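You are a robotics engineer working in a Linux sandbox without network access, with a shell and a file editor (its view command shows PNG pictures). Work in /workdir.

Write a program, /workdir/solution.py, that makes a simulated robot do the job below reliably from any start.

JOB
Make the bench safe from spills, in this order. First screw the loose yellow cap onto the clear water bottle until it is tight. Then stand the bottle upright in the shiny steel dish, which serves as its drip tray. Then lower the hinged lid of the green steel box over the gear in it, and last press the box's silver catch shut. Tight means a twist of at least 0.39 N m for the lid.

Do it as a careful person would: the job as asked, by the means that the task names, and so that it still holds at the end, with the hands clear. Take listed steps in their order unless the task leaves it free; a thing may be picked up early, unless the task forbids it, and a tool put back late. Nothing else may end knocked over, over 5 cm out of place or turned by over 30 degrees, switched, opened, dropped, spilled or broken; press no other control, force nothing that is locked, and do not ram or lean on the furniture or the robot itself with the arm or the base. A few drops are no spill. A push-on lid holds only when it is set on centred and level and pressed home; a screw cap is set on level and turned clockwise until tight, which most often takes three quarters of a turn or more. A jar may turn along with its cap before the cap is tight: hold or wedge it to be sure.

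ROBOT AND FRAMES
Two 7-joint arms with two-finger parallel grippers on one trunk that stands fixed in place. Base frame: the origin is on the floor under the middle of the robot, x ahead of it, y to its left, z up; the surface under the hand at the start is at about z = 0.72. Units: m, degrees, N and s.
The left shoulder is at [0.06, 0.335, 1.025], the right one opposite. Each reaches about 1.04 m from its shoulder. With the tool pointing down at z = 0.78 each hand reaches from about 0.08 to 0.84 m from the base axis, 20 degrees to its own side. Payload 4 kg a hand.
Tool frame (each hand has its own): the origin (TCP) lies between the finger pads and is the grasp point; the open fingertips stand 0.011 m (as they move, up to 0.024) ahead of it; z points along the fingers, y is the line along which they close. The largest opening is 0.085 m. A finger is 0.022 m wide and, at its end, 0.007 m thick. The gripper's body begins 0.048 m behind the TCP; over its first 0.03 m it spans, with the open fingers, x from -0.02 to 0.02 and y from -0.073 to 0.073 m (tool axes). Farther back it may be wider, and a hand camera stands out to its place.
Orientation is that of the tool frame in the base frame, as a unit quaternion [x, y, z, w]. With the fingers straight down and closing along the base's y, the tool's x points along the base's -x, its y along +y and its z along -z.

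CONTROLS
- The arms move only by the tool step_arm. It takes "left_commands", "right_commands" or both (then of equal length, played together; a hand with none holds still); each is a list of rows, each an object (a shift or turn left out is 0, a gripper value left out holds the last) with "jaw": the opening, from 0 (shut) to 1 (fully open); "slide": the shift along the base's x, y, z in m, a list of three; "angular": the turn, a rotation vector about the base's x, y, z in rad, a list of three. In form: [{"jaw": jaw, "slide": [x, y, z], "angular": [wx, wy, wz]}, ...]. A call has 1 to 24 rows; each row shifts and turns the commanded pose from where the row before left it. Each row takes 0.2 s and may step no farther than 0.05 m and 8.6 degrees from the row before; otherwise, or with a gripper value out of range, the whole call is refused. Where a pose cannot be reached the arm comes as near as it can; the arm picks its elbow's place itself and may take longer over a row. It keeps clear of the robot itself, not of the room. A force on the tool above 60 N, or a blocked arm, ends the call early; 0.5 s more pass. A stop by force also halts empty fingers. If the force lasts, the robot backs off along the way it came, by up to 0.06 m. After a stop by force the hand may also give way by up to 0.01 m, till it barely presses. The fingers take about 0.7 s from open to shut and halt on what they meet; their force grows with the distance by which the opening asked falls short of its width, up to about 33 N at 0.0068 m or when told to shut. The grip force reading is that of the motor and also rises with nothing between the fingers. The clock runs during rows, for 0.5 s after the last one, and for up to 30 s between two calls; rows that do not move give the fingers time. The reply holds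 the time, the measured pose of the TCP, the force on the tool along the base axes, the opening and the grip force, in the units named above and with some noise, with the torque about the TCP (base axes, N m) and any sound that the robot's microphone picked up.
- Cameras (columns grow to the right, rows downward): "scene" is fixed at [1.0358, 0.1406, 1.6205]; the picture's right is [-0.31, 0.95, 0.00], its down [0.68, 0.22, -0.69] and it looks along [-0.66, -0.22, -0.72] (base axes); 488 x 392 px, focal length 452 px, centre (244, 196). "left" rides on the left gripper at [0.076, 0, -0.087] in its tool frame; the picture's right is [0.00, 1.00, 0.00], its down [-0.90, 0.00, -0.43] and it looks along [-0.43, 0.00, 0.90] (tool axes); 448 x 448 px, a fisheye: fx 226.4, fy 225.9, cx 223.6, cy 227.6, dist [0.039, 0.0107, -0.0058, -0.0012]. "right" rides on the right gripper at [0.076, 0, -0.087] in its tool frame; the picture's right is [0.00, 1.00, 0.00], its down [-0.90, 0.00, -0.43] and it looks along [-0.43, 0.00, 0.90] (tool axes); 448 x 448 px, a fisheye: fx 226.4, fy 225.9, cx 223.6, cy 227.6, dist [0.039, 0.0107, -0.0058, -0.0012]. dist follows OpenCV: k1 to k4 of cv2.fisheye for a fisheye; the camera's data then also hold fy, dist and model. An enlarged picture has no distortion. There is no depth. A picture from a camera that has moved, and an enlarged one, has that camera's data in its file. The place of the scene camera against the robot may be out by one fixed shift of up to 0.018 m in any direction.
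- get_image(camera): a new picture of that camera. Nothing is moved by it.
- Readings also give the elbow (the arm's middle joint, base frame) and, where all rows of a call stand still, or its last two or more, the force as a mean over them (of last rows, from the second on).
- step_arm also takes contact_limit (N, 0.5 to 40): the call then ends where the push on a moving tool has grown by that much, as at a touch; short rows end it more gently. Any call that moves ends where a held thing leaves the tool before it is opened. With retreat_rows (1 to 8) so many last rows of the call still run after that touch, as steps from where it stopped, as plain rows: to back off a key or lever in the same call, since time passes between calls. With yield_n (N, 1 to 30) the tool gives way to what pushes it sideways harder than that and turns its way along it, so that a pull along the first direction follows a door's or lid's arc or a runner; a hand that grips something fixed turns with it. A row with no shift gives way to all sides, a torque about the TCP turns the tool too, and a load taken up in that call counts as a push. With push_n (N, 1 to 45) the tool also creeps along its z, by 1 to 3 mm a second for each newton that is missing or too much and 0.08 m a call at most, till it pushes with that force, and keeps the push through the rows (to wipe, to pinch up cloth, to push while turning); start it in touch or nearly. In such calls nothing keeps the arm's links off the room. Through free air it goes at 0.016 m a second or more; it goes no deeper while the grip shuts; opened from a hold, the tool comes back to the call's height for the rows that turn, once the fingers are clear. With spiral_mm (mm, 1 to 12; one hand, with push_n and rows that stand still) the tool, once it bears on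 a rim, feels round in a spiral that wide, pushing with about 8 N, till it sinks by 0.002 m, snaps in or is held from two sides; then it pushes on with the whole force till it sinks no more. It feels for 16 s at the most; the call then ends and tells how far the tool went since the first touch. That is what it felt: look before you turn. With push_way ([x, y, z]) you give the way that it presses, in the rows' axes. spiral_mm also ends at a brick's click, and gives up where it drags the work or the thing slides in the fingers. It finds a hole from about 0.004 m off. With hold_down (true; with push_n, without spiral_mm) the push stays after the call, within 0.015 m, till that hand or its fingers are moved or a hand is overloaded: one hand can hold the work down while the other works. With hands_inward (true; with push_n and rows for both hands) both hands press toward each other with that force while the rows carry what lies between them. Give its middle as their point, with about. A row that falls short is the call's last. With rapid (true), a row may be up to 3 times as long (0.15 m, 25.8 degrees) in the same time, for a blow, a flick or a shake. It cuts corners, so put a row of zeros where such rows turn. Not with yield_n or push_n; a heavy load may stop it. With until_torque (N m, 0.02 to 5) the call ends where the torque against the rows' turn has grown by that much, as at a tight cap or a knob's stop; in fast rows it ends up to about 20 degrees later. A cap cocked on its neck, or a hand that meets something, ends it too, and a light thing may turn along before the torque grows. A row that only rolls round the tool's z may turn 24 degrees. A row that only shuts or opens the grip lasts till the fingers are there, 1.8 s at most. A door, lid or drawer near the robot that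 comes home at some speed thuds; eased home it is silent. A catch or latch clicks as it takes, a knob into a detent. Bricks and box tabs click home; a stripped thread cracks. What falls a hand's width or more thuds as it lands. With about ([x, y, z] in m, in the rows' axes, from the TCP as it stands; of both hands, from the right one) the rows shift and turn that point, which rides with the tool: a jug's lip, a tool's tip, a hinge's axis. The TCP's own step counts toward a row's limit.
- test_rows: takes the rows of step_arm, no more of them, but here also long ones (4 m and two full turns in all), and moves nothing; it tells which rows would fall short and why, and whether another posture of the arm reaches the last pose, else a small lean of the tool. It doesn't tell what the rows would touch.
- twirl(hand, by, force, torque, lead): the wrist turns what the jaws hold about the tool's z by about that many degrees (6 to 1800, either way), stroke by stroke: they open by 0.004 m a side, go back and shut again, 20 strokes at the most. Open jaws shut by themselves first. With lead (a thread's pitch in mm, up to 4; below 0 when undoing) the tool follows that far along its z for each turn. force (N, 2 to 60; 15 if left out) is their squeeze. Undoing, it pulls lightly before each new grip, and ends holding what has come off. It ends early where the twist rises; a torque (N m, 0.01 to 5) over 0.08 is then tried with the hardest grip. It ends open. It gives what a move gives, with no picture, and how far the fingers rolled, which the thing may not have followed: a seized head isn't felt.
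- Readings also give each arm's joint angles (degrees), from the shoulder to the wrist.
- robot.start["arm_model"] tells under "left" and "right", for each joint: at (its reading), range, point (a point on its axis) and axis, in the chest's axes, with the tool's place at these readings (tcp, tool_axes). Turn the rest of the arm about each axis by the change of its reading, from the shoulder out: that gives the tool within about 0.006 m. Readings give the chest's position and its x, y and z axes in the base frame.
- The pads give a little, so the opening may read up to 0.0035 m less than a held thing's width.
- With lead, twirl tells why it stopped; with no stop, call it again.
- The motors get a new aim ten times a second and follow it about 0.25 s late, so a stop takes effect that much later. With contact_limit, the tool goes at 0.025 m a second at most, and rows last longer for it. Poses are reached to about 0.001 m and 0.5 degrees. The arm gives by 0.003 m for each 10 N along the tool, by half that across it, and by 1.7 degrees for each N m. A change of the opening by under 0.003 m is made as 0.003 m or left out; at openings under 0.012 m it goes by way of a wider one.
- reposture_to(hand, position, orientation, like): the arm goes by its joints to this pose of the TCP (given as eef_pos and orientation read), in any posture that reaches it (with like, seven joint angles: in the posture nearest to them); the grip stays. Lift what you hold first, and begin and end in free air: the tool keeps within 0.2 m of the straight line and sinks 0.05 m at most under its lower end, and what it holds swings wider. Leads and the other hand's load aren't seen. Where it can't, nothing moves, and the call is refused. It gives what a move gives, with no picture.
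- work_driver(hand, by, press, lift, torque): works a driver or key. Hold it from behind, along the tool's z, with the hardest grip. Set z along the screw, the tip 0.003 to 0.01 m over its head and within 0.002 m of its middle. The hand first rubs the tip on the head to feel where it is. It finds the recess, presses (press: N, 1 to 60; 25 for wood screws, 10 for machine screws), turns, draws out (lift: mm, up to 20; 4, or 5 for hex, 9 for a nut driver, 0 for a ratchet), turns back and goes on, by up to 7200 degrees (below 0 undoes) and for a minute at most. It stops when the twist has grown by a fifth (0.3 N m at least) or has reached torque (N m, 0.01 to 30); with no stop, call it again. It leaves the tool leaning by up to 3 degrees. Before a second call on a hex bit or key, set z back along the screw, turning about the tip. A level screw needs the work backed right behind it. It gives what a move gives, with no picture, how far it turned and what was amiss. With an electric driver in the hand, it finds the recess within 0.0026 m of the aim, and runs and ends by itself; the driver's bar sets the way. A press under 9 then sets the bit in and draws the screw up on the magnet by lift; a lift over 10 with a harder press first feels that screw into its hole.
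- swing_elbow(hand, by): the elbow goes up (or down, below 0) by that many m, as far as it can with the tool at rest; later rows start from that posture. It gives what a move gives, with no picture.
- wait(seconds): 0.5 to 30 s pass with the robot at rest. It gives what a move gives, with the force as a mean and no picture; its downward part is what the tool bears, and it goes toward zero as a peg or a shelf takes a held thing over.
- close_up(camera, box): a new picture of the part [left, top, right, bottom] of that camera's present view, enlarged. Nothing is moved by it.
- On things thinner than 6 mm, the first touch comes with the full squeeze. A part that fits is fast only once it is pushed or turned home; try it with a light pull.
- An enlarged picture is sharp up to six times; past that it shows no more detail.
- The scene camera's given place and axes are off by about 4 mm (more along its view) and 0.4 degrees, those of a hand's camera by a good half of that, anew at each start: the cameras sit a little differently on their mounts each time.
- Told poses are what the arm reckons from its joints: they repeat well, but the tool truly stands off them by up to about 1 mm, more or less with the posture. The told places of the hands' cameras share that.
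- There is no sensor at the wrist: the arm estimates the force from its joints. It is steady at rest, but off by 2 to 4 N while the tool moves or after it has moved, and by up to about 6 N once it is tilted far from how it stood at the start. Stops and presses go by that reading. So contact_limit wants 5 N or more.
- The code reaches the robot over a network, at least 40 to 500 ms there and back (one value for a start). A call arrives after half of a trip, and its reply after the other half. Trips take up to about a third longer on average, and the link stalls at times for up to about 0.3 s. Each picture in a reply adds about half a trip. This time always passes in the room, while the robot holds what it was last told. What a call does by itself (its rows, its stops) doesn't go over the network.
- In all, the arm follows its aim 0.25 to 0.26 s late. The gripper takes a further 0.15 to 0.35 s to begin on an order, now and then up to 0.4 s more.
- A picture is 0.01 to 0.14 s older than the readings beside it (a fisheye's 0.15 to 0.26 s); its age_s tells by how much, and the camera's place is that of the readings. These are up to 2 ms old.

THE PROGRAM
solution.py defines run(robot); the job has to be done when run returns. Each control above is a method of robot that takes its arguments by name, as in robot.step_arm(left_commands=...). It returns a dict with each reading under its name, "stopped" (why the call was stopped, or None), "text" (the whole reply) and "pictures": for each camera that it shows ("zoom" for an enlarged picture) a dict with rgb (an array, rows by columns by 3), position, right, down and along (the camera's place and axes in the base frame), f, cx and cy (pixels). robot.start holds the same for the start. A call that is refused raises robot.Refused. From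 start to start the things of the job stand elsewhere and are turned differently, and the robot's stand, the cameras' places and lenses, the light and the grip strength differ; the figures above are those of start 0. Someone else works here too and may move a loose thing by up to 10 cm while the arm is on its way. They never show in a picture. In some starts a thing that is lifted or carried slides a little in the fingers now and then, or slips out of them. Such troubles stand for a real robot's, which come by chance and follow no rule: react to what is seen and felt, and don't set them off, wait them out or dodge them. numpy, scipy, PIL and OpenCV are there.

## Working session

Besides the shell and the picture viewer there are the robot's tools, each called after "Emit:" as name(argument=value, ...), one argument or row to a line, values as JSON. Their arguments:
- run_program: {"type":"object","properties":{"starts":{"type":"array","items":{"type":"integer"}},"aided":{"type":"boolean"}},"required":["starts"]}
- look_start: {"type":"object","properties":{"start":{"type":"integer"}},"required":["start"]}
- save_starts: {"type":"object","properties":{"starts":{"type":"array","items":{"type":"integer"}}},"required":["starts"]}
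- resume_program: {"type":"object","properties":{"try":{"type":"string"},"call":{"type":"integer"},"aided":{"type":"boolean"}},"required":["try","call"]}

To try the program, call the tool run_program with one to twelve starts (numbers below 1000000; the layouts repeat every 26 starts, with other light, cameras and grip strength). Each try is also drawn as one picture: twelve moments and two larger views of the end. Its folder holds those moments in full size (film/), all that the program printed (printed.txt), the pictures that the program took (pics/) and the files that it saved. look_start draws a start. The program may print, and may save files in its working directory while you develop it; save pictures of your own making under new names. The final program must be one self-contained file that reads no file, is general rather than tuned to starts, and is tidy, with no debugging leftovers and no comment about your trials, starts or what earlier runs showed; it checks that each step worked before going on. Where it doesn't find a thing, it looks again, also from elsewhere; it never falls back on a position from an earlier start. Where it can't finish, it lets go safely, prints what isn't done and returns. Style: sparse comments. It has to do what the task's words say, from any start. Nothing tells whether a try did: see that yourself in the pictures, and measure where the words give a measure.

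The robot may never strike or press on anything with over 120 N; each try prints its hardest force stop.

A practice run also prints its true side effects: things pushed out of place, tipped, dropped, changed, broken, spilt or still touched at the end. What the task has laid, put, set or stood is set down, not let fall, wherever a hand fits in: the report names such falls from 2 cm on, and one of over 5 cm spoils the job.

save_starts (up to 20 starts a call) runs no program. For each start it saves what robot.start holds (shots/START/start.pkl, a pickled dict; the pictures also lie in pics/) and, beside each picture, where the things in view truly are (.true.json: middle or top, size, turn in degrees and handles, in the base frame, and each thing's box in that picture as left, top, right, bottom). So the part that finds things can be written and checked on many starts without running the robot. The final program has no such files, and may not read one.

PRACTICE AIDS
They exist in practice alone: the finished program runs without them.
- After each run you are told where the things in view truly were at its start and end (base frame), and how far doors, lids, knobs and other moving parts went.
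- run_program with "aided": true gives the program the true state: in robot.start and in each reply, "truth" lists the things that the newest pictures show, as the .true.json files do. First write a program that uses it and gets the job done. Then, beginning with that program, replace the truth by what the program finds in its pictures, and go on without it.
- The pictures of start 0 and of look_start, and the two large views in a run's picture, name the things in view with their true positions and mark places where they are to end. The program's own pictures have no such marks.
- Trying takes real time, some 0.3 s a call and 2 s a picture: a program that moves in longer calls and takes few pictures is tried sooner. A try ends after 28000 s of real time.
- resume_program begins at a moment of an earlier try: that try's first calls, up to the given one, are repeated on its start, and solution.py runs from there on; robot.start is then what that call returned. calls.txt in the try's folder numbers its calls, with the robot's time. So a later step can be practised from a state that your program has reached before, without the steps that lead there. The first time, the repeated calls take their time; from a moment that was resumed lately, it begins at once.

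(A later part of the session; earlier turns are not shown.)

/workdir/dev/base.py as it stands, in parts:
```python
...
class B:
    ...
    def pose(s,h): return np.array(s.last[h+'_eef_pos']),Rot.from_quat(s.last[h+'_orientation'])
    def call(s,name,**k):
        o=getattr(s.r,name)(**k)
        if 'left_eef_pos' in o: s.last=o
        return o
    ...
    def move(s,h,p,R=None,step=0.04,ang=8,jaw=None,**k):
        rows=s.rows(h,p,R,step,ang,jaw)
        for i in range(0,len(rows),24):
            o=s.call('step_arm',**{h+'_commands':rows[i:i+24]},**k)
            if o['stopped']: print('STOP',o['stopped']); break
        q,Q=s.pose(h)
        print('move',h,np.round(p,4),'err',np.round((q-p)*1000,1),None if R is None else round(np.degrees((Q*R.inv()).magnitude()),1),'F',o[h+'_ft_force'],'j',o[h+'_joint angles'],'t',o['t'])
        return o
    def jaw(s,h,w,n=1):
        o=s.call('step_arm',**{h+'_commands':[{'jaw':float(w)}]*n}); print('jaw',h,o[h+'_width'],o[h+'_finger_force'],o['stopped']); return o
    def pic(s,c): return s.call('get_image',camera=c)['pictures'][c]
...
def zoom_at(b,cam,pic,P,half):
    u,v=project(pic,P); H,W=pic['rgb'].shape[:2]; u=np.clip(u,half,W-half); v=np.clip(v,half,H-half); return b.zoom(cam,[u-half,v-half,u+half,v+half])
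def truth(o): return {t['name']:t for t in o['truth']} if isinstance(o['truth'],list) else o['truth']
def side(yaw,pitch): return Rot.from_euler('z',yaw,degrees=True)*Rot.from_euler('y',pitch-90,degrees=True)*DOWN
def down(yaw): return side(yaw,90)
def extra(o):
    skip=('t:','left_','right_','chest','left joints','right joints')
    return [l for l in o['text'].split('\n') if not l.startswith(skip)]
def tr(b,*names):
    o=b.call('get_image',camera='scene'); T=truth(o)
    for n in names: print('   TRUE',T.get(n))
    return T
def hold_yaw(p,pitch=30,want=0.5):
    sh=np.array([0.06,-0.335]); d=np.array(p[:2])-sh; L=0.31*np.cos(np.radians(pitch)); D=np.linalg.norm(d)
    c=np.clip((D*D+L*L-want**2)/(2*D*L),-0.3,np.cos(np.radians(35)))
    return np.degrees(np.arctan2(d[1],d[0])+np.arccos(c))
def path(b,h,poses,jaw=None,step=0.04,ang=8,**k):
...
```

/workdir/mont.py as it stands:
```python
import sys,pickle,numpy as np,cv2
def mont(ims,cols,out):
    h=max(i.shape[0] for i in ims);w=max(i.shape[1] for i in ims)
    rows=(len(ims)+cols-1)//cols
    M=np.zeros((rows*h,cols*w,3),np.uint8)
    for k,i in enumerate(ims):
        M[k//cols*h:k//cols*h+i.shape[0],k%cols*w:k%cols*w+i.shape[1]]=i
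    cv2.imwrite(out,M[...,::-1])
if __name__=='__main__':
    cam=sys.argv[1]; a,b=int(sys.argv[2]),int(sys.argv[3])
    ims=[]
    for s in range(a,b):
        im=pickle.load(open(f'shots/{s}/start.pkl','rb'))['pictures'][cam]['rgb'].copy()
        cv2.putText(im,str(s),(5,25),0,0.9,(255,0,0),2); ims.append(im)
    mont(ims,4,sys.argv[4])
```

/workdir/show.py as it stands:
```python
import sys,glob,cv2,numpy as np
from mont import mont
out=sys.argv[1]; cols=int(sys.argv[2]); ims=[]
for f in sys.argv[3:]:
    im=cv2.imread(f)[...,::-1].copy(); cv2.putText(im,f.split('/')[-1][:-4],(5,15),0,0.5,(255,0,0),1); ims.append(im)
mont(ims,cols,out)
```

Emit:
resume_program(
  try="008_start0",
  call=42,
  aided=true,
)

```text
start 0: the program ran to its end; ended at 163 s after 42 calls; force stops 0; side effects: none; picture: runs/012_start0/film.png
truly, at the start (base frame, m): water bottle middle [0.72, -0.247, 0.826], turned 32.0 degrees; steel parts dish middle [0.468, -0.406, 0.741], turned -169.0 degrees; battery box lid middle [0.596, 0.201, 0.87], turned to 105.0 degrees (shut 0.0, open 105.0); battery box catch middle [0.403, 0.196, 0.799], turned to 90.0 degrees (shut 0.0, open 90.0); green steel battery box middle [0.484, 0.2, 0.757], turned -90.0 degrees; power bank middle [0.492, 0.14, 0.731], turned -90.0 degrees; black dual charger middle [0.488, 0.25, 0.739], turned -90.0 degrees; lid middle [0.47, -0.05, 0.726], turned -90.0 degrees; green flight battery middle [0.651, 0.112, 0.733], turned -2.0 degrees; blue flight battery middle [0.651, 0.178, 0.733], turned 3.0 degrees; orange flight battery middle [0.651, 0.048, 0.733], turned 1.0 degrees
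truly, at the end (base frame, m): water bottle middle [0.468, -0.406, 0.84], turned 65.0 degrees; steel parts dish middle [0.468, -0.406, 0.741], turned -169.0 degrees; battery box lid middle [0.489, 0.201, 0.792], turned to -0.0 degrees (shut 0.0, open 105.0); battery box catch middle [0.403, 0.196, 0.799], turned to 90.0 degrees (shut 0.0, open 90.0); green steel battery box middle [0.484, 0.2, 0.757], turned -90.0 degrees; lid middle [0.468, -0.406, 0.944], turned -14.0 degrees; blue flight battery middle [0.651, 0.178, 0.733], turned 3.0 degrees; sponge middle [0.635, 0.3, 0.736]; green flight battery middle [0.651, 0.112, 0.733], turned -2.0 degrees; orange flight battery middle [0.651, 0.048, 0.733], turned 1.0 degrees; mug middle [0.635, 0.41, 0.767], turned 30.0 degrees; blue battery lead middle [0.723, 0.188, 0.728]; purple flight battery middle [0.651, -0.018, 0.733], turned -4.0 degrees; green battery lead middle [0.724, 0.116, 0.728]; kitchen scale middle [0.43, -0.65, 0.729], turned -90.0 degrees; orange battery lead middle [0.731, 0.056, 0.728]
truly, parts that move: battery box lid turns from 0 (shut) to 105 (open) degrees: 105 at the start, -0 to 105 on the way, -0 at the end; battery box catch turns from 0 (shut) to 90 (open) degrees: 90 at the start, 90 to 90 on the way, 90 at the end; dual charger current roller turns from 0 (shut) to 360 (open) degrees: -0 at the start, -0 to -0 on the way, -0 at the end; power station switch turns from -18 (shut) to 18 (open) degrees: -18 at the start, -18 to -18 on the way, -18 at the end; dual charger left socket slides from 0 (shut) to 0 (open) mm: -0 at the start, -0 to -0 on the way, -0 at the end; dual charger right socket slides from 0 (shut) to 0 (open) mm: -0 at the start, -0 to -0 on the way, -0 at the end
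   TRUE {'name': 'steel parts dish', 'centre': [0.468, -0.406, 0.741], 'size': [0.15, 0.146, 0.042], 'yaw': -169.0, 'tilt': 0, 'foot_top_z': [0.72, 0.762]}
jaw right 0.0851 0.1 None
[]
   TRUE {'name': 'water bottle', 'centre': [0.468, -0.406, 0.84], 'size': [0.064, 0.064, 0.213], 'yaw': 65.0, 'tilt': 0, 'foot_top_z': [0.734, 0.947]}
move right [ 0.4544 -0.4946  0.8807] err [-0.1 -0.7 -0.6] 0.2 F [3.5, 0.8, -2.3] j [-58.1, 56.4, -13.8, 81.6, -32.0, 86.8, -37.2] t 122.2
move right [ 0.4543 -0.4953  1.0301] err [0.3 0.8 0.1] 0.3 F [2.6, 1.4, -4.3] j [-59.0, 43.5, -16.0, 76.1, -34.9, 100.6, -49.0] t 124.2
move left [0.6165 0.2941 1.0167] err [-0.4 -1.1  0.4] 0.2 F [-0.3, -0.2, -0.6] j [-7.4, 34.9, -10.6, 64.7, -4.0, 78.9, 86.6] t 126.7
move left [0.618  0.2855 0.9674] err [ 0.1  1.3 -0.3] 0.3 F [-0.4, 0.3, -0.8] j [-7.0, 36.8, -10.8, 70.6, -3.8, 71.0, 86.8] t 129.8
jaw left 0.0224 0.2 None
path left [0.4939 0.2871 0.9513] err [-0.2  0.2  0.3] 0.6 F [0.3, -0.3, -0.3] j [-41.8, 30.3, -30.9, 103.9, -28.6, 55.5, 138.6] t 135.8
60 59.9
path left [0.4099 0.2843 0.867 ] err [ 0.4  0.4 -0.1] 0.3 F [-0.6, 1.4, -0.7] j [-71.1, 58.7, -59.2, 120.7, -7.3, 35.7, 175.2] t 140.2
21 21.1
path left [0.3948 0.2838 0.8226] err [-0.  -0.1  0.3] 0.3 F [0.8, 1.0, -0.2] j [-75.7, 72.6, -63.9, 123.2, 15.7, 30.9, 176.5] t 143.8
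6.0 6.2
path left [0.3922 0.2839 0.8008] err [ 0.4  0.  -0.5] 0.5 F [-0.4, -0.2, 1.2] j [-79.3, 88.1, -75.3, 122.4, 46.1, 39.8, 157.3] t 148.2
-1.0 -0.0
jaw left 0.0419 0.1 None
[]
move left [0.3626 0.284  0.8003] err [-0.8 -0.4  0.1] None F [0.1, -0.6, -1.0] j [-82.9, 87.4, -74.2, 127.0, 47.4, 38.4, 156.9] t 151.8
move left [0.3626 0.284  0.8803] err [ 0.6  0.  -0.7] None F [-0.7, -0.6, -0.4] j [-84.1, 80.2, -86.0, 127.1, 37.8, 43.8, 153.2] t 153.0
move left [0.403 0.2   0.88 ] err [ 0.  -0.1 -0.1] 0.4 F [0.6, 1.1, 0.3] j [-4.8, 25.1, -34.3, 114.8, 20.1, 45.8, 48.6] t 156.2
move left [0.435 0.2   0.83 ] err [-0.1  0.2 -0.4] 0.3 F [1.1, -1.2, -0.7] j [-2.4, 33.4, -30.0, 112.9, 25.2, 39.9, 46.8] t 158.2
STOP stopped in row 9 (left hand): the force on the tool changed by as much as was asked; the commanded pose now lies on the row's line, as far along as the tool got
move left [0.435 0.2   0.805] err [-0.2 -0.2 12.4] 0.4 F [0.0, 0.2, -0.9] j [-1.4, 34.7, -28.7, 113.7, 26.5, 37.7, 45.6] t 161.0
[-0.2, 0.5, -1.3] [0.4347, 0.1999, 0.8174]
move left [0.435 0.2   0.85 ] err [-0.5  0.7  0. ] 0.5 F [1.1, 0.3, -0.6] j [-3.6, 31.5, -31.7, 111.3, 23.4, 43.9, 48.8] t 163.3
```

```bash
cd /workdir; cut -c1-200 runs/012_start0/printed.txt | grep -v '^STOP' | head -24; tail -1 runs/012_start0/calls.txt; python3 show.py pics/a.png 4 $(ls runs/012_start0/pics/*.png | grep -v scene| tail -12)
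```

```text
move left [ 0.4702 -0.06    1.0183] err [-0.1  0.5  0.2] None F [-0.5, -0.7, -2.2] j [36.6, 38.0, -14.6, 58.4, 9.0, 84.7, 38.4] t 103.8
move left [0.45 0.25 1.08] err [-0.3  0.2  0.1] 0.4 F [0.4, 0.1, -0.9] j [1.9, 12.2, -12.1, 86.6, 2.6, 81.1, 75.7] t 106.4
move right [ 0.4697 -0.0608  0.9013] err [-0.2  0.4 -0.2] None F [3.5, 1.8, -5.1] j [-16.1, 52.2, -29.4, 95.0, -40.8, 61.1, -49.0] t 108.1
move right [ 0.468  -0.406   0.9013] err [ 0.3 -0.7 -0.4] 0.3 F [1.5, 0.8, -6.6] j [-53.8, 50.0, -17.9, 94.0, -36.5, 76.9, -38.9] t 111.7
move right [ 0.468  -0.406   0.8613] err [0.1 0.1 0.6] 0.5 F [3.8, 2.0, -6.6] j [-53.7, 54.1, -17.4, 95.0, -36.8, 72.8, -35.1] t 113.7
move right [ 0.468  -0.406   0.8313] err [ 0.2  0.6 19.1] 0.2 F [0.4, 1.8, -5.6] j [-53.3, 55.5, -17.1, 94.5, -36.4, 72.3, -34.4] t 116.2
[1.8, 1.2, -6.4] [0.4673, -0.4055, 0.8506]
   TRUE {'name': 'water bottle', 'centre': [0.467, -0.405, 0.841], 'size': [0.064, 0.064, 0.213], 'yaw': 65.0, 'tilt': 0, 'foot_top_z': [0.734, 0.947]}
   TRUE {'name': 'steel parts dish', 'centre': [0.468, -0.406, 0.741], 'size': [0.15, 0.146, 0.042], 'yaw': -169.0, 'tilt': 0, 'foot_top_z': [0.72, 0.762]}
jaw right 0.0851 0.1 None
[]
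   TRUE {'name': 'water bottle', 'centre': [0.468, -0.406, 0.84], 'size': [0.064, 0.064, 0.213], 'yaw': 65.0, 'tilt': 0, 'foot_top_z': [0.734, 0.947]}
move right [ 0.4544 -0.4946  0.8807] err [-0.1 -0.7 -0.6] 0.2 F [3.5, 0.8, -2.3] j [-58.1, 56.4, -13.8, 81.6, -32.0, 86.8, -37.2] t 122.2
move right [ 0.4543 -0.4953  1.0301] err [0.3 0.8 0.1] 0.3 F [2.6, 1.4, -4.3] j [-59.0, 43.5, -16.0, 76.1, -34.9, 100.6, -49.0] t 124.2
move left [0.6165 0.2941 1.0167] err [-0.4 -1.1  0.4] 0.2 F [-0.3, -0.2, -0.6] j [-7.4, 34.9, -10.6, 64.7, -4.0, 78.9, 86.6] t 126.7
move left [0.618  0.2855 0.9674] err [ 0.1  1.3 -0.3] 0.3 F [-0.4, 0.3, -0.8] j [-7.0, 36.8, -10.8, 70.6, -3.8, 71.0, 86.8] t 129.8
jaw left 0.0224 0.2 None
path left [0.4939 0.2871 0.9513] err [-0.2  0.2  0.3] 0.6 F [0.3, -0.3, -0.3] j [-41.8, 30.3, -30.9, 103.9, -28.6, 55.5, 138.6] t 135.8
60 59.9
path left [0.4099 0.2843 0.867 ] err [ 0.4  0.4 -0.1] 0.3 F [-0.6, 1.4, -0.7] j [-71.1, 58.7, -59.2, 120.7, -7.3, 35.7, 175.2] t 140.2
21 21.1
path left [0.3948 0.2838 0.8226] err [-0.  -0.1  0.3] 0.3 F [0.8, 1.0, -0.2] j [-75.7, 72.6, -63.9, 123.2, 15.7, 30.9, 176.5] t 143.8
6.0 6.2
path left [0.3922 0.2839 0.8008] err [ 0.4  0.  -0.5] 0.5 F [-0.4, -0.2, 1.2] j [-79.3, 88.1, -75.3, 122.4, 46.1, 39.8, 157.3] t 148.2
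84 163.3 s step_arm
```

View /workdir/pics/a.png

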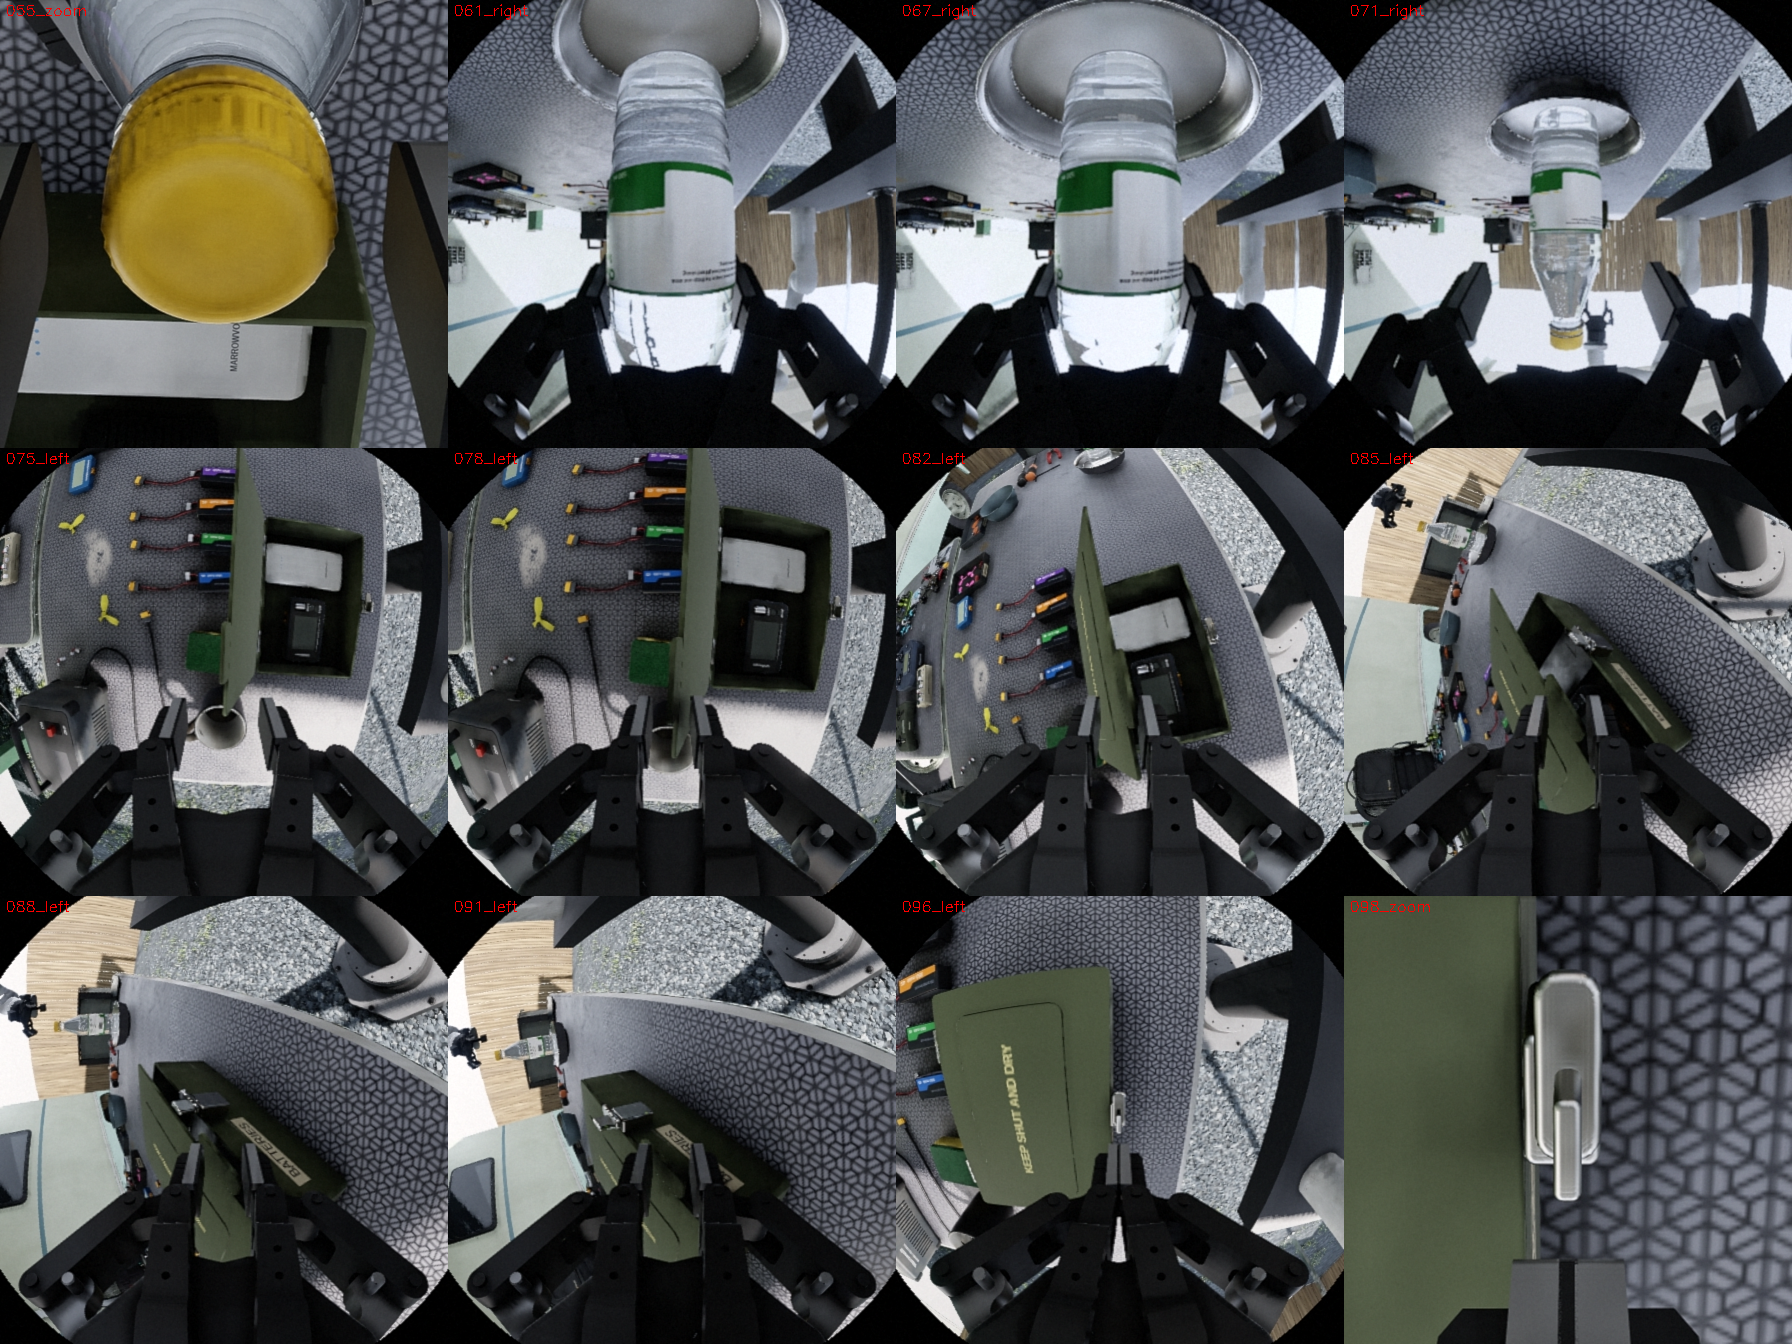

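```bash
cd /workdir; cat > dev/e8.py <<'E'
def cpose(c,a,z,u=0.018,w=-0.012):
    t=np.radians(a); U=np.array([np.sin(t),-np.cos(t),0]); W=np.array([np.cos(t),np.sin(t),0])
    return np.array([c[0],c[1],z])+u*U+w*W,down(90+a)
def run(robot):
    b=B(robot); c=[0.403,0.2]; z=0.8184
    p,R=cpose(c,0,z,w=-0.02)
    b.move('left',p+[0,0,0.03],R); b.move('left',p,R,step=0.01); b.move('left',p,R)
    pp=b.pic('left'); zoom_at(b,'left',pp,[0.403,0.2,0.8],50)
    for A in [range(0,31,5),range(35,61,5),range(65,86,5),range(88,110,2)]:
        o=path(b,'left',[cpose(c,a,z) for a in A],step=0.003,contact_limit=8)
        o=b.call('wait',seconds=0.5); print(o['left_ft_force'],o['left_ft_torque'],extra(o))
        T=tr(b); print('catch',A[-1],T['battery box catch']['now'],T['battery box lid']['now'],T['green steel battery box']['centre'])
        pp=b.pic('left'); zoom_at(b,'left',pp,[0.403,0.2,0.8],50)
    p,R=b.pose('left'); b.move('left',p+[0,-0.008,0]); b.move('left',p+[0,-0.008,0.06])
    pp=b.pic('left'); zoom_at(b,'left',pp,[0.403,0.2,0.8],50)
    b.move('left',[0.403,0.2,0.88],down(90))
    pp=b.pic('left'); zoom_at(b,'left',pp,[0.403,0.2,0.8],40)
E
cat dev/base.py dev/e8.py > solution.py
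```

```text
(no output)
```

Emit:
resume_program(
  try="012_start0",
  call=84,
  aided=true,
)

```text
start 0: the program ran to its end; ended at 197 s after 32 calls; force stops 0; side effects: none; picture: runs/013_start0/film.png
truly, at the start (base frame, m): water bottle middle [0.72, -0.247, 0.826], turned 32.0 degrees; steel parts dish middle [0.468, -0.406, 0.741], turned -169.0 degrees; battery box lid middle [0.596, 0.201, 0.87], turned to 105.0 degrees (shut 0.0, open 105.0); battery box catch middle [0.403, 0.196, 0.799], turned to 90.0 degrees (shut 0.0, open 90.0); green steel battery box middle [0.484, 0.2, 0.757], turned -90.0 degrees; power bank middle [0.492, 0.14, 0.731], turned -90.0 degrees; black dual charger middle [0.488, 0.25, 0.739], turned -90.0 degrees; lid middle [0.47, -0.05, 0.726], turned -90.0 degrees; green flight battery middle [0.651, 0.112, 0.733], turned -2.0 degrees; blue flight battery middle [0.651, 0.178, 0.733], turned 3.0 degrees; orange flight battery middle [0.651, 0.048, 0.733], turned 1.0 degrees
truly, at the end (base frame, m): water bottle middle [0.469, -0.404, 0.84], turned 66.0 degrees; steel parts dish middle [0.468, -0.406, 0.741], turned -169.0 degrees; battery box lid middle [0.489, 0.203, 0.792], turned to -0.0 degrees (shut 0.0, open 105.0); battery box catch middle [0.408, 0.203, 0.799], turned to -0.0 degrees (shut 0.0, open 90.0); lid middle [0.469, -0.404, 0.944], turned -13.0 degrees; green steel battery box middle [0.485, 0.202, 0.757], turned -91.0 degrees; blue flight battery middle [0.651, 0.178, 0.733], turned 3.0 degrees; sponge middle [0.635, 0.3, 0.736]; green flight battery middle [0.651, 0.112, 0.733], turned -2.0 degrees; orange flight battery middle [0.651, 0.048, 0.733], turned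 1.0 degrees; mug middle [0.635, 0.41, 0.767], turned 30.0 degrees; kitchen scale middle [0.43, -0.65, 0.729], turned -90.0 degrees; purple flight battery middle [0.651, -0.018, 0.733], turned -4.0 degrees; blue battery lead middle [0.723, 0.188, 0.728]; green battery lead middle [0.724, 0.116, 0.728]; hex key middle [0.65, -0.53, 0.722], turned 0.0 degrees
truly, parts that move: battery box lid turns from 0 (shut) to 105 (open) degrees: 105 at the start, -0 to 105 on the way, -0 at the end; battery box catch turns from 0 (shut) to 90 (open) degrees: 90 at the start, -0 to 90 on the way, -0 at the end; power station switch turns from -18 (shut) to 18 (open) degrees: -18 at the start, -18 to -18 on the way, -18 at the end
move left [0.383  0.182  0.8484] err [-0.1  0.4  0. ] 0.4 F [1.7, 0.9, 0.0] j [0.3, 27.7, -32.2, 118.9, 22.5, 39.6, 42.9] t 166.2
move left [0.383  0.182  0.8184] err [-0.1 -0.1 -0.8] 0.2 F [0.5, -0.6, -0.6] j [3.4, 31.2, -28.6, 120.9, 26.3, 34.0, 39.3] t 167.8
move left [0.383  0.182  0.8184] err [-0.2 -0.2  0.3] 0.0 F [0.9, -0.5, -0.9] j [3.3, 31.0, -28.7, 120.9, 26.2, 34.2, 39.4] t 168.8
path left [0.4016 0.1784 0.8184] err [ 0.4  0.4 -0.1] 0.4 F [-2.5, 0.5, -1.2] j [8.8, 31.2, -20.3, 117.5, 18.2, 34.7, 18.2] t 172.3
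[-1.9, 0.3, -1.5] [-0.1, 0.05, -0.04] []
catch 30 65.3 -0.0 [0.485, 0.2, 0.757]
path left [0.4126 0.1806 0.8184] err [ 0.1 -0.1  0.3] 0.4 F [-0.5, -2.0, -0.8] j [14.6, 30.6, -11.5, 116.2, 10.9, 34.4, -3.6] t 176.9
[-1.1, -0.8, -0.3] [0.14, -0.18, -0.09] []
catch 60 36.3 -0.0 [0.485, 0.2, 0.757]
path left [0.4199 0.1865 0.8184] err [0.4 0.4 0.4] 0.1 F [-0.9, -1.5, -0.6] j [18.0, 30.4, -4.8, 115.5, 4.3, 34.4, -20.6] t 181.2
[-0.5, -1.2, -0.8] [0.21, -0.09, -0.06] []
catch 85 9.0 -0.0 [0.485, 0.2, 0.757]
path left [0.4238 0.1941 0.8184] err [ 0.2 -1.7  0.2] 0.4 F [-0.1, -4.6, 1.3] j [21.6, 30.1, 1.7, 116.0, -1.7, 33.6, -36.7] t 186.7
[-0.2, -4.4, 1.2] [0.16, -0.03, -0.11] []
catch 108 -0.0 -0.0 [0.485, 0.202, 0.757]
move left [0.424  0.1844 0.8186] err [-0.8  1.9 -0.3] None F [0.5, 0.2, 0.1] j [22.9, 30.3, 2.0, 115.6, -1.5, 33.9, -37.9] t 190.3
move left [0.424  0.1844 0.8786] err [-0.4 -0.3  0.1] None F [0.8, -0.7, -1.5] j [23.5, 23.5, 2.3, 111.6, -1.1, 44.6, -38.5] t 191.7
move left [0.403 0.2   0.88 ] err [-0.1 -0.7  0. ] 0.3 F [-0.2, -0.8, 0.0] j [1.2, 23.5, -25.9, 114.8, 14.6, 44.7, 54.4] t 196.0
```

```bash
cd /workdir; python3 show.py pics/a.png 4 $(ls runs/013_start0/pics/*.png | grep zoom| tail -7) $(ls runs/013_start0/pics/*left.png | tail -1)
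```

```text
(no output)
```

View /workdir/pics/a.png

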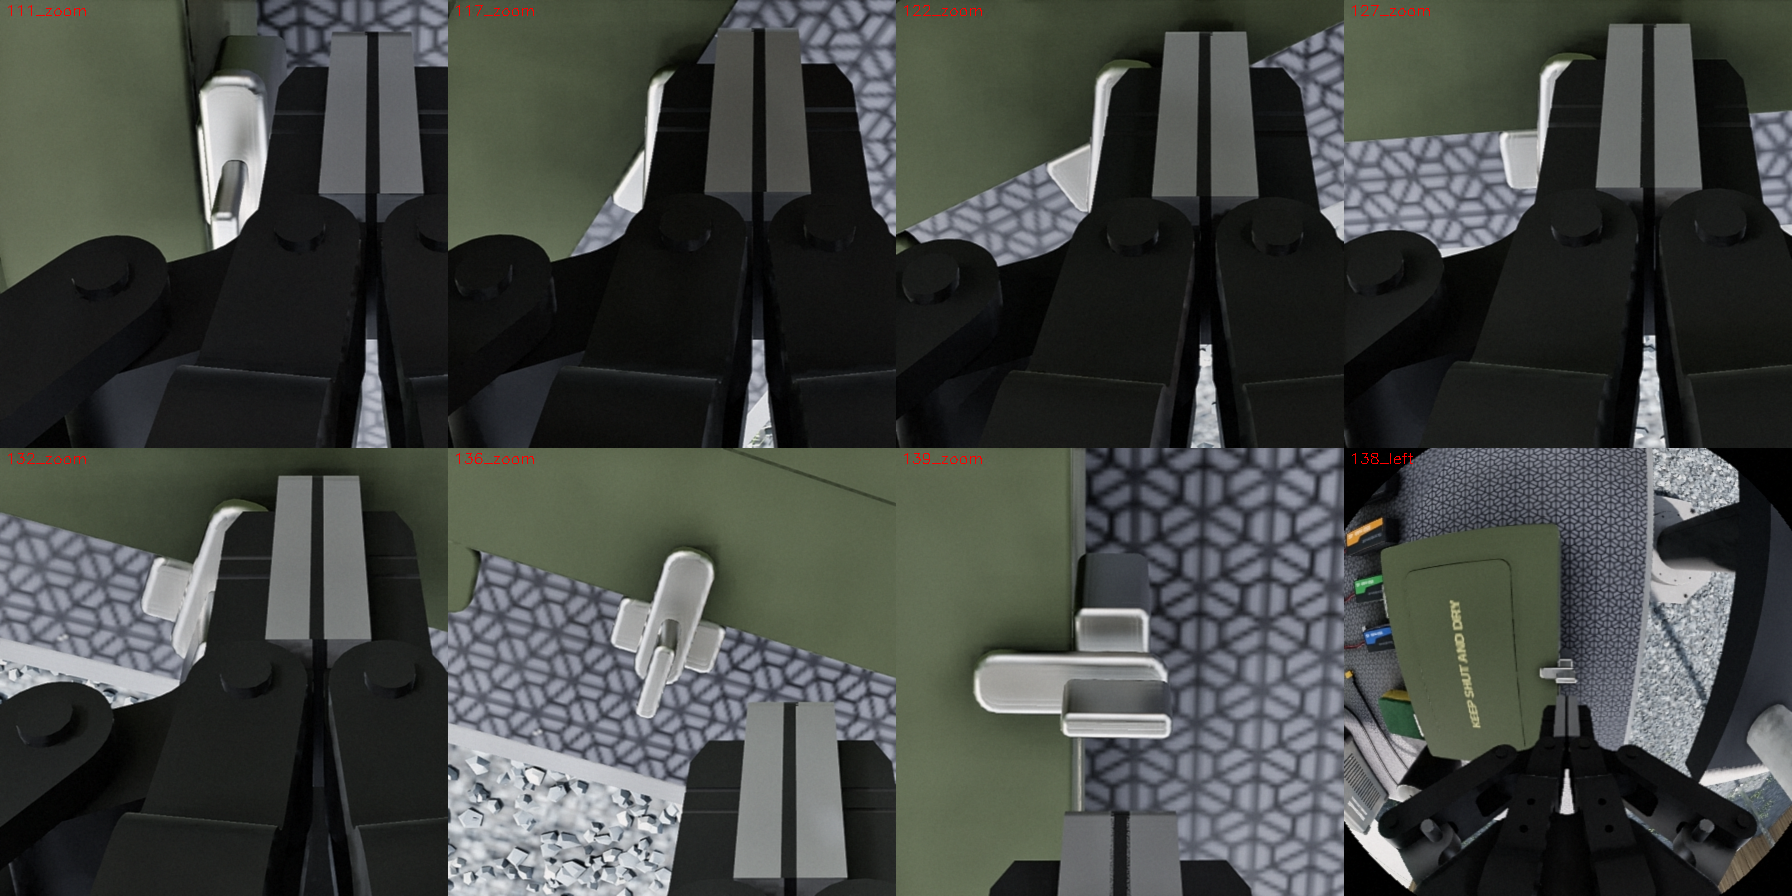

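```bash
cd /workdir; ls runs/007_start0/pics | head -30; cat > dev/p1.py <<'E'
LOG=[]
def look(b,cam,tag,at=None,half=None):
    o=b.call('get_image',camera=cam); p=o['pictures'][cam]; T=truth(o); b.T.update(T)
    LOG.append(dict(tag=tag,cam=cam,pic=p,truth=dict(b.T),fresh=list(T),pose=(o[cam+'_eef_pos'],o[cam+'_orientation']) if cam!='scene' else None,t=o['t']))
    if at is not None:
        P=at() if callable(at) else at
        z=zoom_at(b,cam,p,P,half)
        LOG.append(dict(LOG[-1],tag=tag+'_zoom',pic=z))
    return p
def lid_pose(piv,th,w=0.022,s=0.014):
    p=np.radians(np.interp(th,[0,15,45,105],[35,35,42,80])); al=np.radians(10)
    t=np.radians(th); e=np.array([-np.cos(t),0,np.sin(t)]); n=np.array([np.sin(t),0,np.cos(t)])
    z=np.array([np.cos(p)*np.sin(al),-np.cos(p)*np.cos(al),-np.sin(p)])
    y=-(n-z*(n@z)); y/=np.linalg.norm(y); x=np.cross(y,z)
    C=piv+0.175*e+[0,0.084,0]
    cx=np.interp(th,[0,10,60,105],[-0.0045,-0.0045,0,0.0])
    return C-cx*x-w/2*y-(0.0225-s)*z,Rot.from_matrix(np.c_[x,y,z])
def cpose(c,a,z,u=0.018,w=-0.011):
    t=np.radians(a); U=np.array([np.sin(t),-np.cos(t),0]); W=np.array([np.cos(t),np.sin(t),0])
    return np.array([c[0],c[1],z])+u*U+w*W,down(90+a)
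def segd(p,a,c):
    d=c-a; t=np.clip((p-a)@d/(d@d+1e-9),0,1); return np.linalg.norm(p-a-t*d)
def flat(R):
    z=R.apply([0,0,1]); h=np.array([z[0],z[1],0]); return h/np.linalg.norm(h)
def run(robot):
    try: job(robot)
    finally: pickle.dump(LOG,open('log.pkl','wb'))
def job(robot):
    b=B(robot); b.T=truth(robot.start)
    C=lambda n:np.array(b.T[n]['centre'])
    def mv(h,*a,**k):
        o=b.move(h,*a,**k)
        if extra(o): print('  EXTRA',extra(o))
        return o
    def state(tag):
        print('STATE',tag,b.last['t'],{n:(b.T[n]['centre'],b.T[n]['tilt'],b.T[n]['yaw']) for n in ['water bottle','lid','steel parts dish','green steel battery box'] if n in b.T})
    mv('right',[0.50,-0.38,1.12],side(0,75)); look(b,'right','surveyA')
    mv('left',[0.52,0.10,1.12],side(0,75)); look(b,'left','surveyC')
    mv('left',[0.48,0.25,1.12],side(0,80))
    mv('right',[0.58,-0.12,1.12],side(0,70)); look(b,'right','surveyB',lambda:C('water bottle')*[1,1,0]+[0,0,0.92],40)
    state('survey')
    bot=C('water bottle'); R=side(hold_yaw(bot),30); h=flat(R); g=np.array([bot[0],bot[1],0.835])
    o=b.call('reposture_to',hand='right',position=(g-0.11*h+[0,0,0.2]).tolist(),orientation=R.as_quat().tolist(),like=[-45,58,-25,100,-45,50,-42]); print('repost',o['t'],o['right_joint angles'],extra(o))
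    mv('left',[0.52,0.12,1.12],side(0,75))
    ring=lambda:C('water bottle')*[1,1,0]+[0,0,0.92]
    for k in range(3):
        look(b,'right','pre1',ring,40); look(b,'left','watch',ring,38); state('pre1')
        bot=C('water bottle'); R=side(hold_yaw(bot),30); h=flat(R); g=np.array([bot[0],bot[1],0.835])
        mv('right',g-0.11*h+[0,0,0.2],R)
        mv('right',g-0.11*h+[0,0,0.04],R)
        look(b,'right','pre2',ring,40); state('pre2')
        if np.linalg.norm(C('water bottle')-bot)<0.004: break
        mv('right',g-0.11*h+[0,0,0.2],R)
    mv('right',g,R,step=0.02); o=b.jaw('right',0); look(b,'right','held'); state('held')
    cap=C('lid')[:2]; dish=C('steel parts dish')[:2]; box=C('green steel battery box')[:2]; best=None
    for x in np.arange(box[0]-0.12,0.7,0.01):
        for y in np.arange(-0.3,0.1,0.01):
            p=np.array([x,y])
            if np.linalg.norm(p-[0.06,0.335])>0.63 or np.linalg.norm(p-cap)<0.13 or np.linalg.norm(p-dish)<0.125 or y>box[1]-0.2 or (x>box[0]+0.06 and y>box[1]-0.3): continue
            hi=segd(dish,bot[:2],p)<0.117 or segd(cap,bot[:2],p)<0.06
            c=np.linalg.norm(p-bot[:2])+0.1*hi
            if best is None or c<best[0]: best=c,p,hi
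    print('spot',best)
    if best[0]>0.012:
        up=0.056 if best[2] else 0.012
        mv('right',g+[0,0,up],R,step=0.008)
        w=np.array([*best[1],0.835]); R=side(hold_yaw(w),30)
        o=mv('right',w+[0,0,up],R,step=0.015,ang=3); look(b,'right','carried'); state('carried')
        if o['stopped']: return
        mv('right',w+[0,0,0.012],R,step=0.008)
        mv('right',w-[0,0,0.003],R,step=0.002,contact_limit=5)
    look(b,'left','set'); state('set')
    bot=C('water bottle')
    for yaw in [180,0]:
        mv('left',[bot[0],bot[1],1.0],down(yaw)); look(b,'left','ring%d'%yaw,ring,38)
    for k in range(3):
        cap=C('lid'); d=cap-bot; yaw=(np.degrees(np.arctan2(-d[1],-d[0]))+90)%360-90
        cands=[0,45,90,135,180,225]
        def clear(y):
            x=down(y).apply([1,0,0]); return min(np.linalg.norm((cap+0.09*x-bot)[:2]),0.17)-abs(y)*1e-5
        yaw=max(cands,key=clear)
        mv('left',[cap[0],cap[1],1.0],down(yaw),jaw=0.6); look(b,'left','cap1',lambda:C('lid'),38)
        cap=C('lid'); mv('left',[cap[0],cap[1],1.0],down(yaw))
        mv('left',[cap[0],cap[1],0.79],down(yaw)); look(b,'left','cap2',lambda:C('lid'),40); state('cap2')
        if np.linalg.norm(C('lid')-cap)<0.003: break
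    mv('left',[cap[0],cap[1],0.752],down(yaw))
    o=mv('left',[cap[0],cap[1],0.735],down(yaw),step=0.002,contact_limit=6); zt=b.pose('left')[0][2]; print('TOUCH',zt)
    mv('left',[cap[0],cap[1],zt+0.004],down(yaw))
    b.jaw('left',0); look(b,'left','capheld',lambda:C('lid'),42); state('capheld')
    o=mv('left',[cap[0],cap[1],1.0],down(yaw),step=0.025)
    if not o['stopped']: o=mv('left',[bot[0],bot[1],1.0],down(0),step=0.02)
    look(b,'left','over',lambda:(C('lid')+ring())/2+[0,0,0.01],60); state('over')
    if o['stopped']: b.call('wait',seconds=2); look(b,'left','lost'); look(b,'scene','lost'); state('lost'); return
    for k in range(2):
        p=b.pose('left')[0]+(C('water bottle')-C('lid'))*[1,1,0]; p[2]=0.975
        mv('left',p,down(0),step=0.01); look(b,'left','near',lambda:(C('lid')+ring())/2,50); state('near')
    p=b.pose('left')[0]; p[2]=0.935
    o=mv('left',p,down(0),step=0.002,contact_limit=6); look(b,'left','seat',lambda:C('lid'),45); state('seat')
    if C('lid')[2]>0.937:
        o=b.call('step_arm',left_commands=[{}]*3,push_n=8,spiral_mm=5); print(extra(o)); look(b,'left','seat',lambda:C('lid'),45); state('seat')
    b.jaw('left',0.55); look(b,'left','rest',lambda:C('lid'),45); state('rest')
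    c=C('lid'); mv('left',c+[0,0,0.0195],down(0))
    for k in range(3):
        o=b.call('twirl',hand='left',by=540,force=20,torque=0.6,lead=3); print('TWIRL',o['t'],extra(o),o['stopped'],o['left_eef_pos'],o['left_joint angles'])
        if 'rose' in o['text']: break
    look(b,'left','tight',lambda:C('lid'),45); state('tight')
    p,R=b.pose('left'); mv('left',[p[0],p[1],1.0],jaw=1.0); look(b,'left','tight2',lambda:C('lid'),38)
    mv('left',[0.54,0.10,1.12],side(0,75)); look(b,'left','dishL1')
    p,R=b.pose('right'); mv('right',p+[0,0,0.06],step=0.012)
    for k in range(3):
        d=C('steel parts dish'); d[2]=p[2]+0.06; R=side(hold_yaw(d),30); h=flat(R)
        o=mv('right',d-0.1*h,R,step=0.025,ang=4); look(b,'right','dish1'); look(b,'left','dishL2'); state('dish1')
        if o['stopped']: return
        d=C('steel parts dish'); d[2]=p[2]+0.06
        o=mv('right',d,R,step=0.02,ang=4); look(b,'right','dish2'); state('dish2')
        if o['stopped']: return
        if np.linalg.norm((C('steel parts dish')-d)[:2])<0.005: break
    mv('right',d-[0,0,0.033],R,step=0.008)
    o=mv('right',d-[0,0,0.065],R,step=0.002,contact_limit=6); print('DISHTOUCH',b.pose('right')[0][2]-p[2])
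    mv('right',b.pose('right')[0]-[0,0,0.001],R); look(b,'right','dish3'); state('dish3')
    b.jaw('right',1)
    mv('right',b.pose('right')[0]-0.10*h+[0,0,0.04],R,step=0.02); look(b,'right','placed',lambda:C('lid'),40)
    mv('right',b.pose('right')[0]+[0,0,0.15],R); look(b,'right','placed2'); look(b,'left','placedL'); state('placed')
    def boxviews(tag):
        for yaw in [180,0]:
            box=C('green steel battery box')+[0.006,0,0]
            mv('left',[box[0],box[1],1.0]-0.076*down(yaw).apply([1,0,0]),down(yaw),jaw=0.5); look(b,'left',tag+str(yaw))
    mv('left',[0.48,0.25,1.12],side(0,80)); look(b,'left','box0')
    boxviews('boxopen'); state('box')
    piv=np.array(b.T['battery box lid']['pivot'])
    p,R=lid_pose(piv,105); z=R.apply([0,0,1]); y=R.apply([0,1,0])
    mv('left',b.pose('left')[0]+[0,0,0.03])
    mv('left',p-0.06*z+0.01*y,R,jaw=0.5)
    o=b.call('swing_elbow',hand='left',by=-0.1); print('swing',o['left_joint angles'],o['left_elbow'],extra(o))
    look(b,'left','tab')
    mv('left',p+0.01*y,R,step=0.01); b.jaw('left',0.022/0.085)
    for ths,st in [(np.arange(105,20,-3),0.01),(np.r_[np.arange(18,5,-1.5),np.arange(5,-1.1,-1)],0.005)]:
        path(b,'left',[lid_pose(piv,t) for t in ths],step=st); look(b,'left','arc'); print('LID',ths[-1],b.T['battery box lid']['now'])
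    b.jaw('left',0.5)
    p,R=b.pose('left'); mv('left',p+[-0.03,0,0],step=0.01); mv('left',p+[-0.03,0,0.1])
    boxviews('boxshut'); state('shut')
    c=np.array(b.T['battery box catch']['pivot'])
    mv('left',[c[0],c[1],0.88],down(90),jaw=0); look(b,'left','catch0',c,40)
    mv('left',[c[0]+0.018,c[1]-0.035,0.828],down(90))
    mv('left',[c[0]+0.018,c[1]-0.035,0.805],down(90),step=0.002,contact_limit=6); zl=b.pose('left')[0][2]; print('LIDTOUCH',zl)
    mv('left',[c[0]+0.018,c[1]-0.035,0.85],down(90))
    p,R=cpose(c,0,zl+0.0012,w=-0.02); mv('left',p+[0,0,0.03],R); mv('left',p,R,step=0.01)
    path(b,'left',[cpose(c,a,zl+0.0012) for a in range(0,97,4)],step=0.003,contact_limit=8)
    p,R=b.pose('left'); mv('left',p+[0,-0.008,0]); mv('left',p+[0,-0.008,0.06])
    mv('left',[c[0],c[1],0.88],down(180)); look(b,'left','catch1',c,40); print('CATCH',b.T['battery box catch']['now']); state('end')
    mv('left',[c[0],c[1],1.05],down(180))
E
cat dev/base.py dev/p1.py > solution.py
```

```text
000_left.json
000_left.png
000_right.json
000_right.png
000_scene.json
000_scene.png
008_left.json
008_left.png
010_left.json
010_left.png
011_zoom.json
011_zoom.png
017_right.json
017_right.png
019_right.json
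019_right.png
022_right.json
022_right.png
023_scene.json
023_scene.png
031_scene.json
031_scene.png
033_left.json
033_left.png
034_zoom.json
034_zoom.png
036_left.json
036_left.png
037_zoom.json
037_zoom.png
```

Emit:
run_program(
  starts=[1,8],
  aided=true,
)

```text
start 1: the program crashed; ended at 3 s after 2 calls; force stops 0; side effects: none; picture: runs/014_start1/film.png
truly, at the start (base frame, m): water bottle middle [0.669, -0.168, 0.826], turned 180.0 degrees; steel parts dish middle [0.59, -0.397, 0.741], turned 8.0 degrees; battery box lid middle [0.596, 0.201, 0.87], turned to 105.0 degrees (shut 0.0, open 105.0); battery box catch middle [0.403, 0.196, 0.799], turned to 90.0 degrees (shut 0.0, open 90.0); green steel battery box middle [0.484, 0.2, 0.757], turned -90.0 degrees; black dual charger middle [0.488, 0.25, 0.739], turned -90.0 degrees; power bank middle [0.492, 0.14, 0.731], turned -90.0 degrees
truly, at the end (base frame, m): water bottle middle [0.669, -0.168, 0.826], turned 180.0 degrees; steel parts dish middle [0.59, -0.397, 0.741], turned 8.0 degrees; battery box lid middle [0.596, 0.201, 0.87], turned to 105.0 degrees (shut 0.0, open 105.0); battery box catch middle [0.403, 0.196, 0.799], turned to 90.0 degrees (shut 0.0, open 90.0); dual charger current roller middle [0.502, 0.212, 0.754], turned to -0.0 degrees (shut 0.0, open 360.0); green steel battery box middle [0.484, 0.2, 0.757], turned -90.0 degrees; black dual charger middle [0.488, 0.25, 0.739], turned -90.0 degrees; power bank middle [0.492, 0.14, 0.731], turned -90.0 degrees
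truly, parts that move: battery box lid turns from 0 (shut) to 105 (open) degrees: 105 at the start, 105 to 105 on the way, 105 at the end; battery box catch turns from 0 (shut) to 90 (open) degrees: 90 at the start, 90 to 90 on the way, 90 at the end; dual charger current roller turns from 0 (shut) to 360 (open) degrees: -0 at the start, -0 to -0 on the way, -0 at the end
move right [ 0.5  -0.38  1.12] err [ 0.5 -0.7 -0.3] 0.2 F [-0.6, 0.8, 0.6] j [-54.6, 14.0, -59.4, 85.9, 13.2, 72.2, 174.9] t 3.0
Traceback (most recent call last):
  File "solution.py", line 97, in run
    try: job(robot)
         ~~~^^^^^^^
  File "solution.py", line 108, in job
    mv('right',[0.50,-0.38,1.12],side(0,75)); look(b,'right','surveyA')
                                              ~~~~^^^^^^^^^^^^^^^^^^^^^
  File "solution.py", line 75, in look
    LOG.append(dict(tag=tag,cam=cam,pic=p,truth=dict(b.T),fresh=list(T),pose=(o[cam+'_eef_pos'],o[cam+'_orientation']) if cam!='scene' else None,t=o['t']))
                                                                              ~^^^^^^^^^^^^^^^^
KeyError: 'right_eef_pos'

start 8: the program crashed; ended at 3 s after 2 calls; force stops 0; side effects: none; picture: runs/014_start8/film.png
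truly, at the start (base frame, m): water bottle middle [0.419, -0.081, 0.826], turned -63.0 degrees; steel parts dish middle [0.736, -0.2, 0.741], turned -115.0 degrees; battery box lid middle [0.596, 0.251, 0.87], turned to 105.0 degrees (shut 0.0, open 105.0); battery box catch middle [0.403, 0.246, 0.799], turned to 90.0 degrees (shut 0.0, open 90.0); lid middle [0.47, 0.0, 0.726], turned -90.0 degrees; green steel battery box middle [0.484, 0.25, 0.757], turned -90.0 degrees; black dual charger middle [0.488, 0.3, 0.739], turned -90.0 degrees; power bank middle [0.492, 0.19, 0.731], turned -90.0 degrees
truly, at the end (base frame, m): water bottle middle [0.419, -0.081, 0.826], turned -63.0 degrees; steel parts dish middle [0.736, -0.2, 0.741], turned -115.0 degrees; battery box lid middle [0.596, 0.251, 0.87], turned to 105.0 degrees (shut 0.0, open 105.0); battery box catch middle [0.403, 0.246, 0.799], turned to 90.0 degrees (shut 0.0, open 90.0); dual charger current roller middle [0.502, 0.262, 0.754], turned to -0.0 degrees (shut 0.0, open 360.0); green steel battery box middle [0.484, 0.25, 0.757], turned -90.0 degrees; black dual charger middle [0.488, 0.3, 0.739], turned -90.0 degrees; power bank middle [0.492, 0.19, 0.731], turned -90.0 degrees; hex key middle [0.65, -0.48, 0.722], turned 0.0 degrees
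truly, parts that move: battery box lid turns from 0 (shut) to 105 (open) degrees: 105 at the start, 105 to 105 on the way, 105 at the end; battery box catch turns from 0 (shut) to 90 (open) degrees: 90 at the start, 90 to 90 on the way, 90 at the end; dual charger current roller turns from 0 (shut) to 360 (open) degrees: -0 at the start, -0 to -0 on the way, -0 at the end
move right [ 0.5  -0.38  1.12] err [-0.2  0.2  0.2] 0.3 F [-0.3, 0.4, 0.8] j [-54.0, 13.6, -58.3, 85.9, 12.4, 72.1, 175.9] t 2.9
Traceback (most recent call last):
  File "solution.py", line 97, in run
    try: job(robot)
         ~~~^^^^^^^
  File "solution.py", line 108, in job
    mv('right',[0.50,-0.38,1.12],side(0,75)); look(b,'right','surveyA')
                                              ~~~~^^^^^^^^^^^^^^^^^^^^^
  File "solution.py", line 75, in look
    LOG.append(dict(tag=tag,cam=cam,pic=p,truth=dict(b.T),fresh=list(T),pose=(o[cam+'_eef_pos'],o[cam+'_orientation']) if cam!='scene' else None,t=o['t']))
                                                                              ~^^^^^^^^^^^^^^^^
KeyError: 'right_eef_pos'
```

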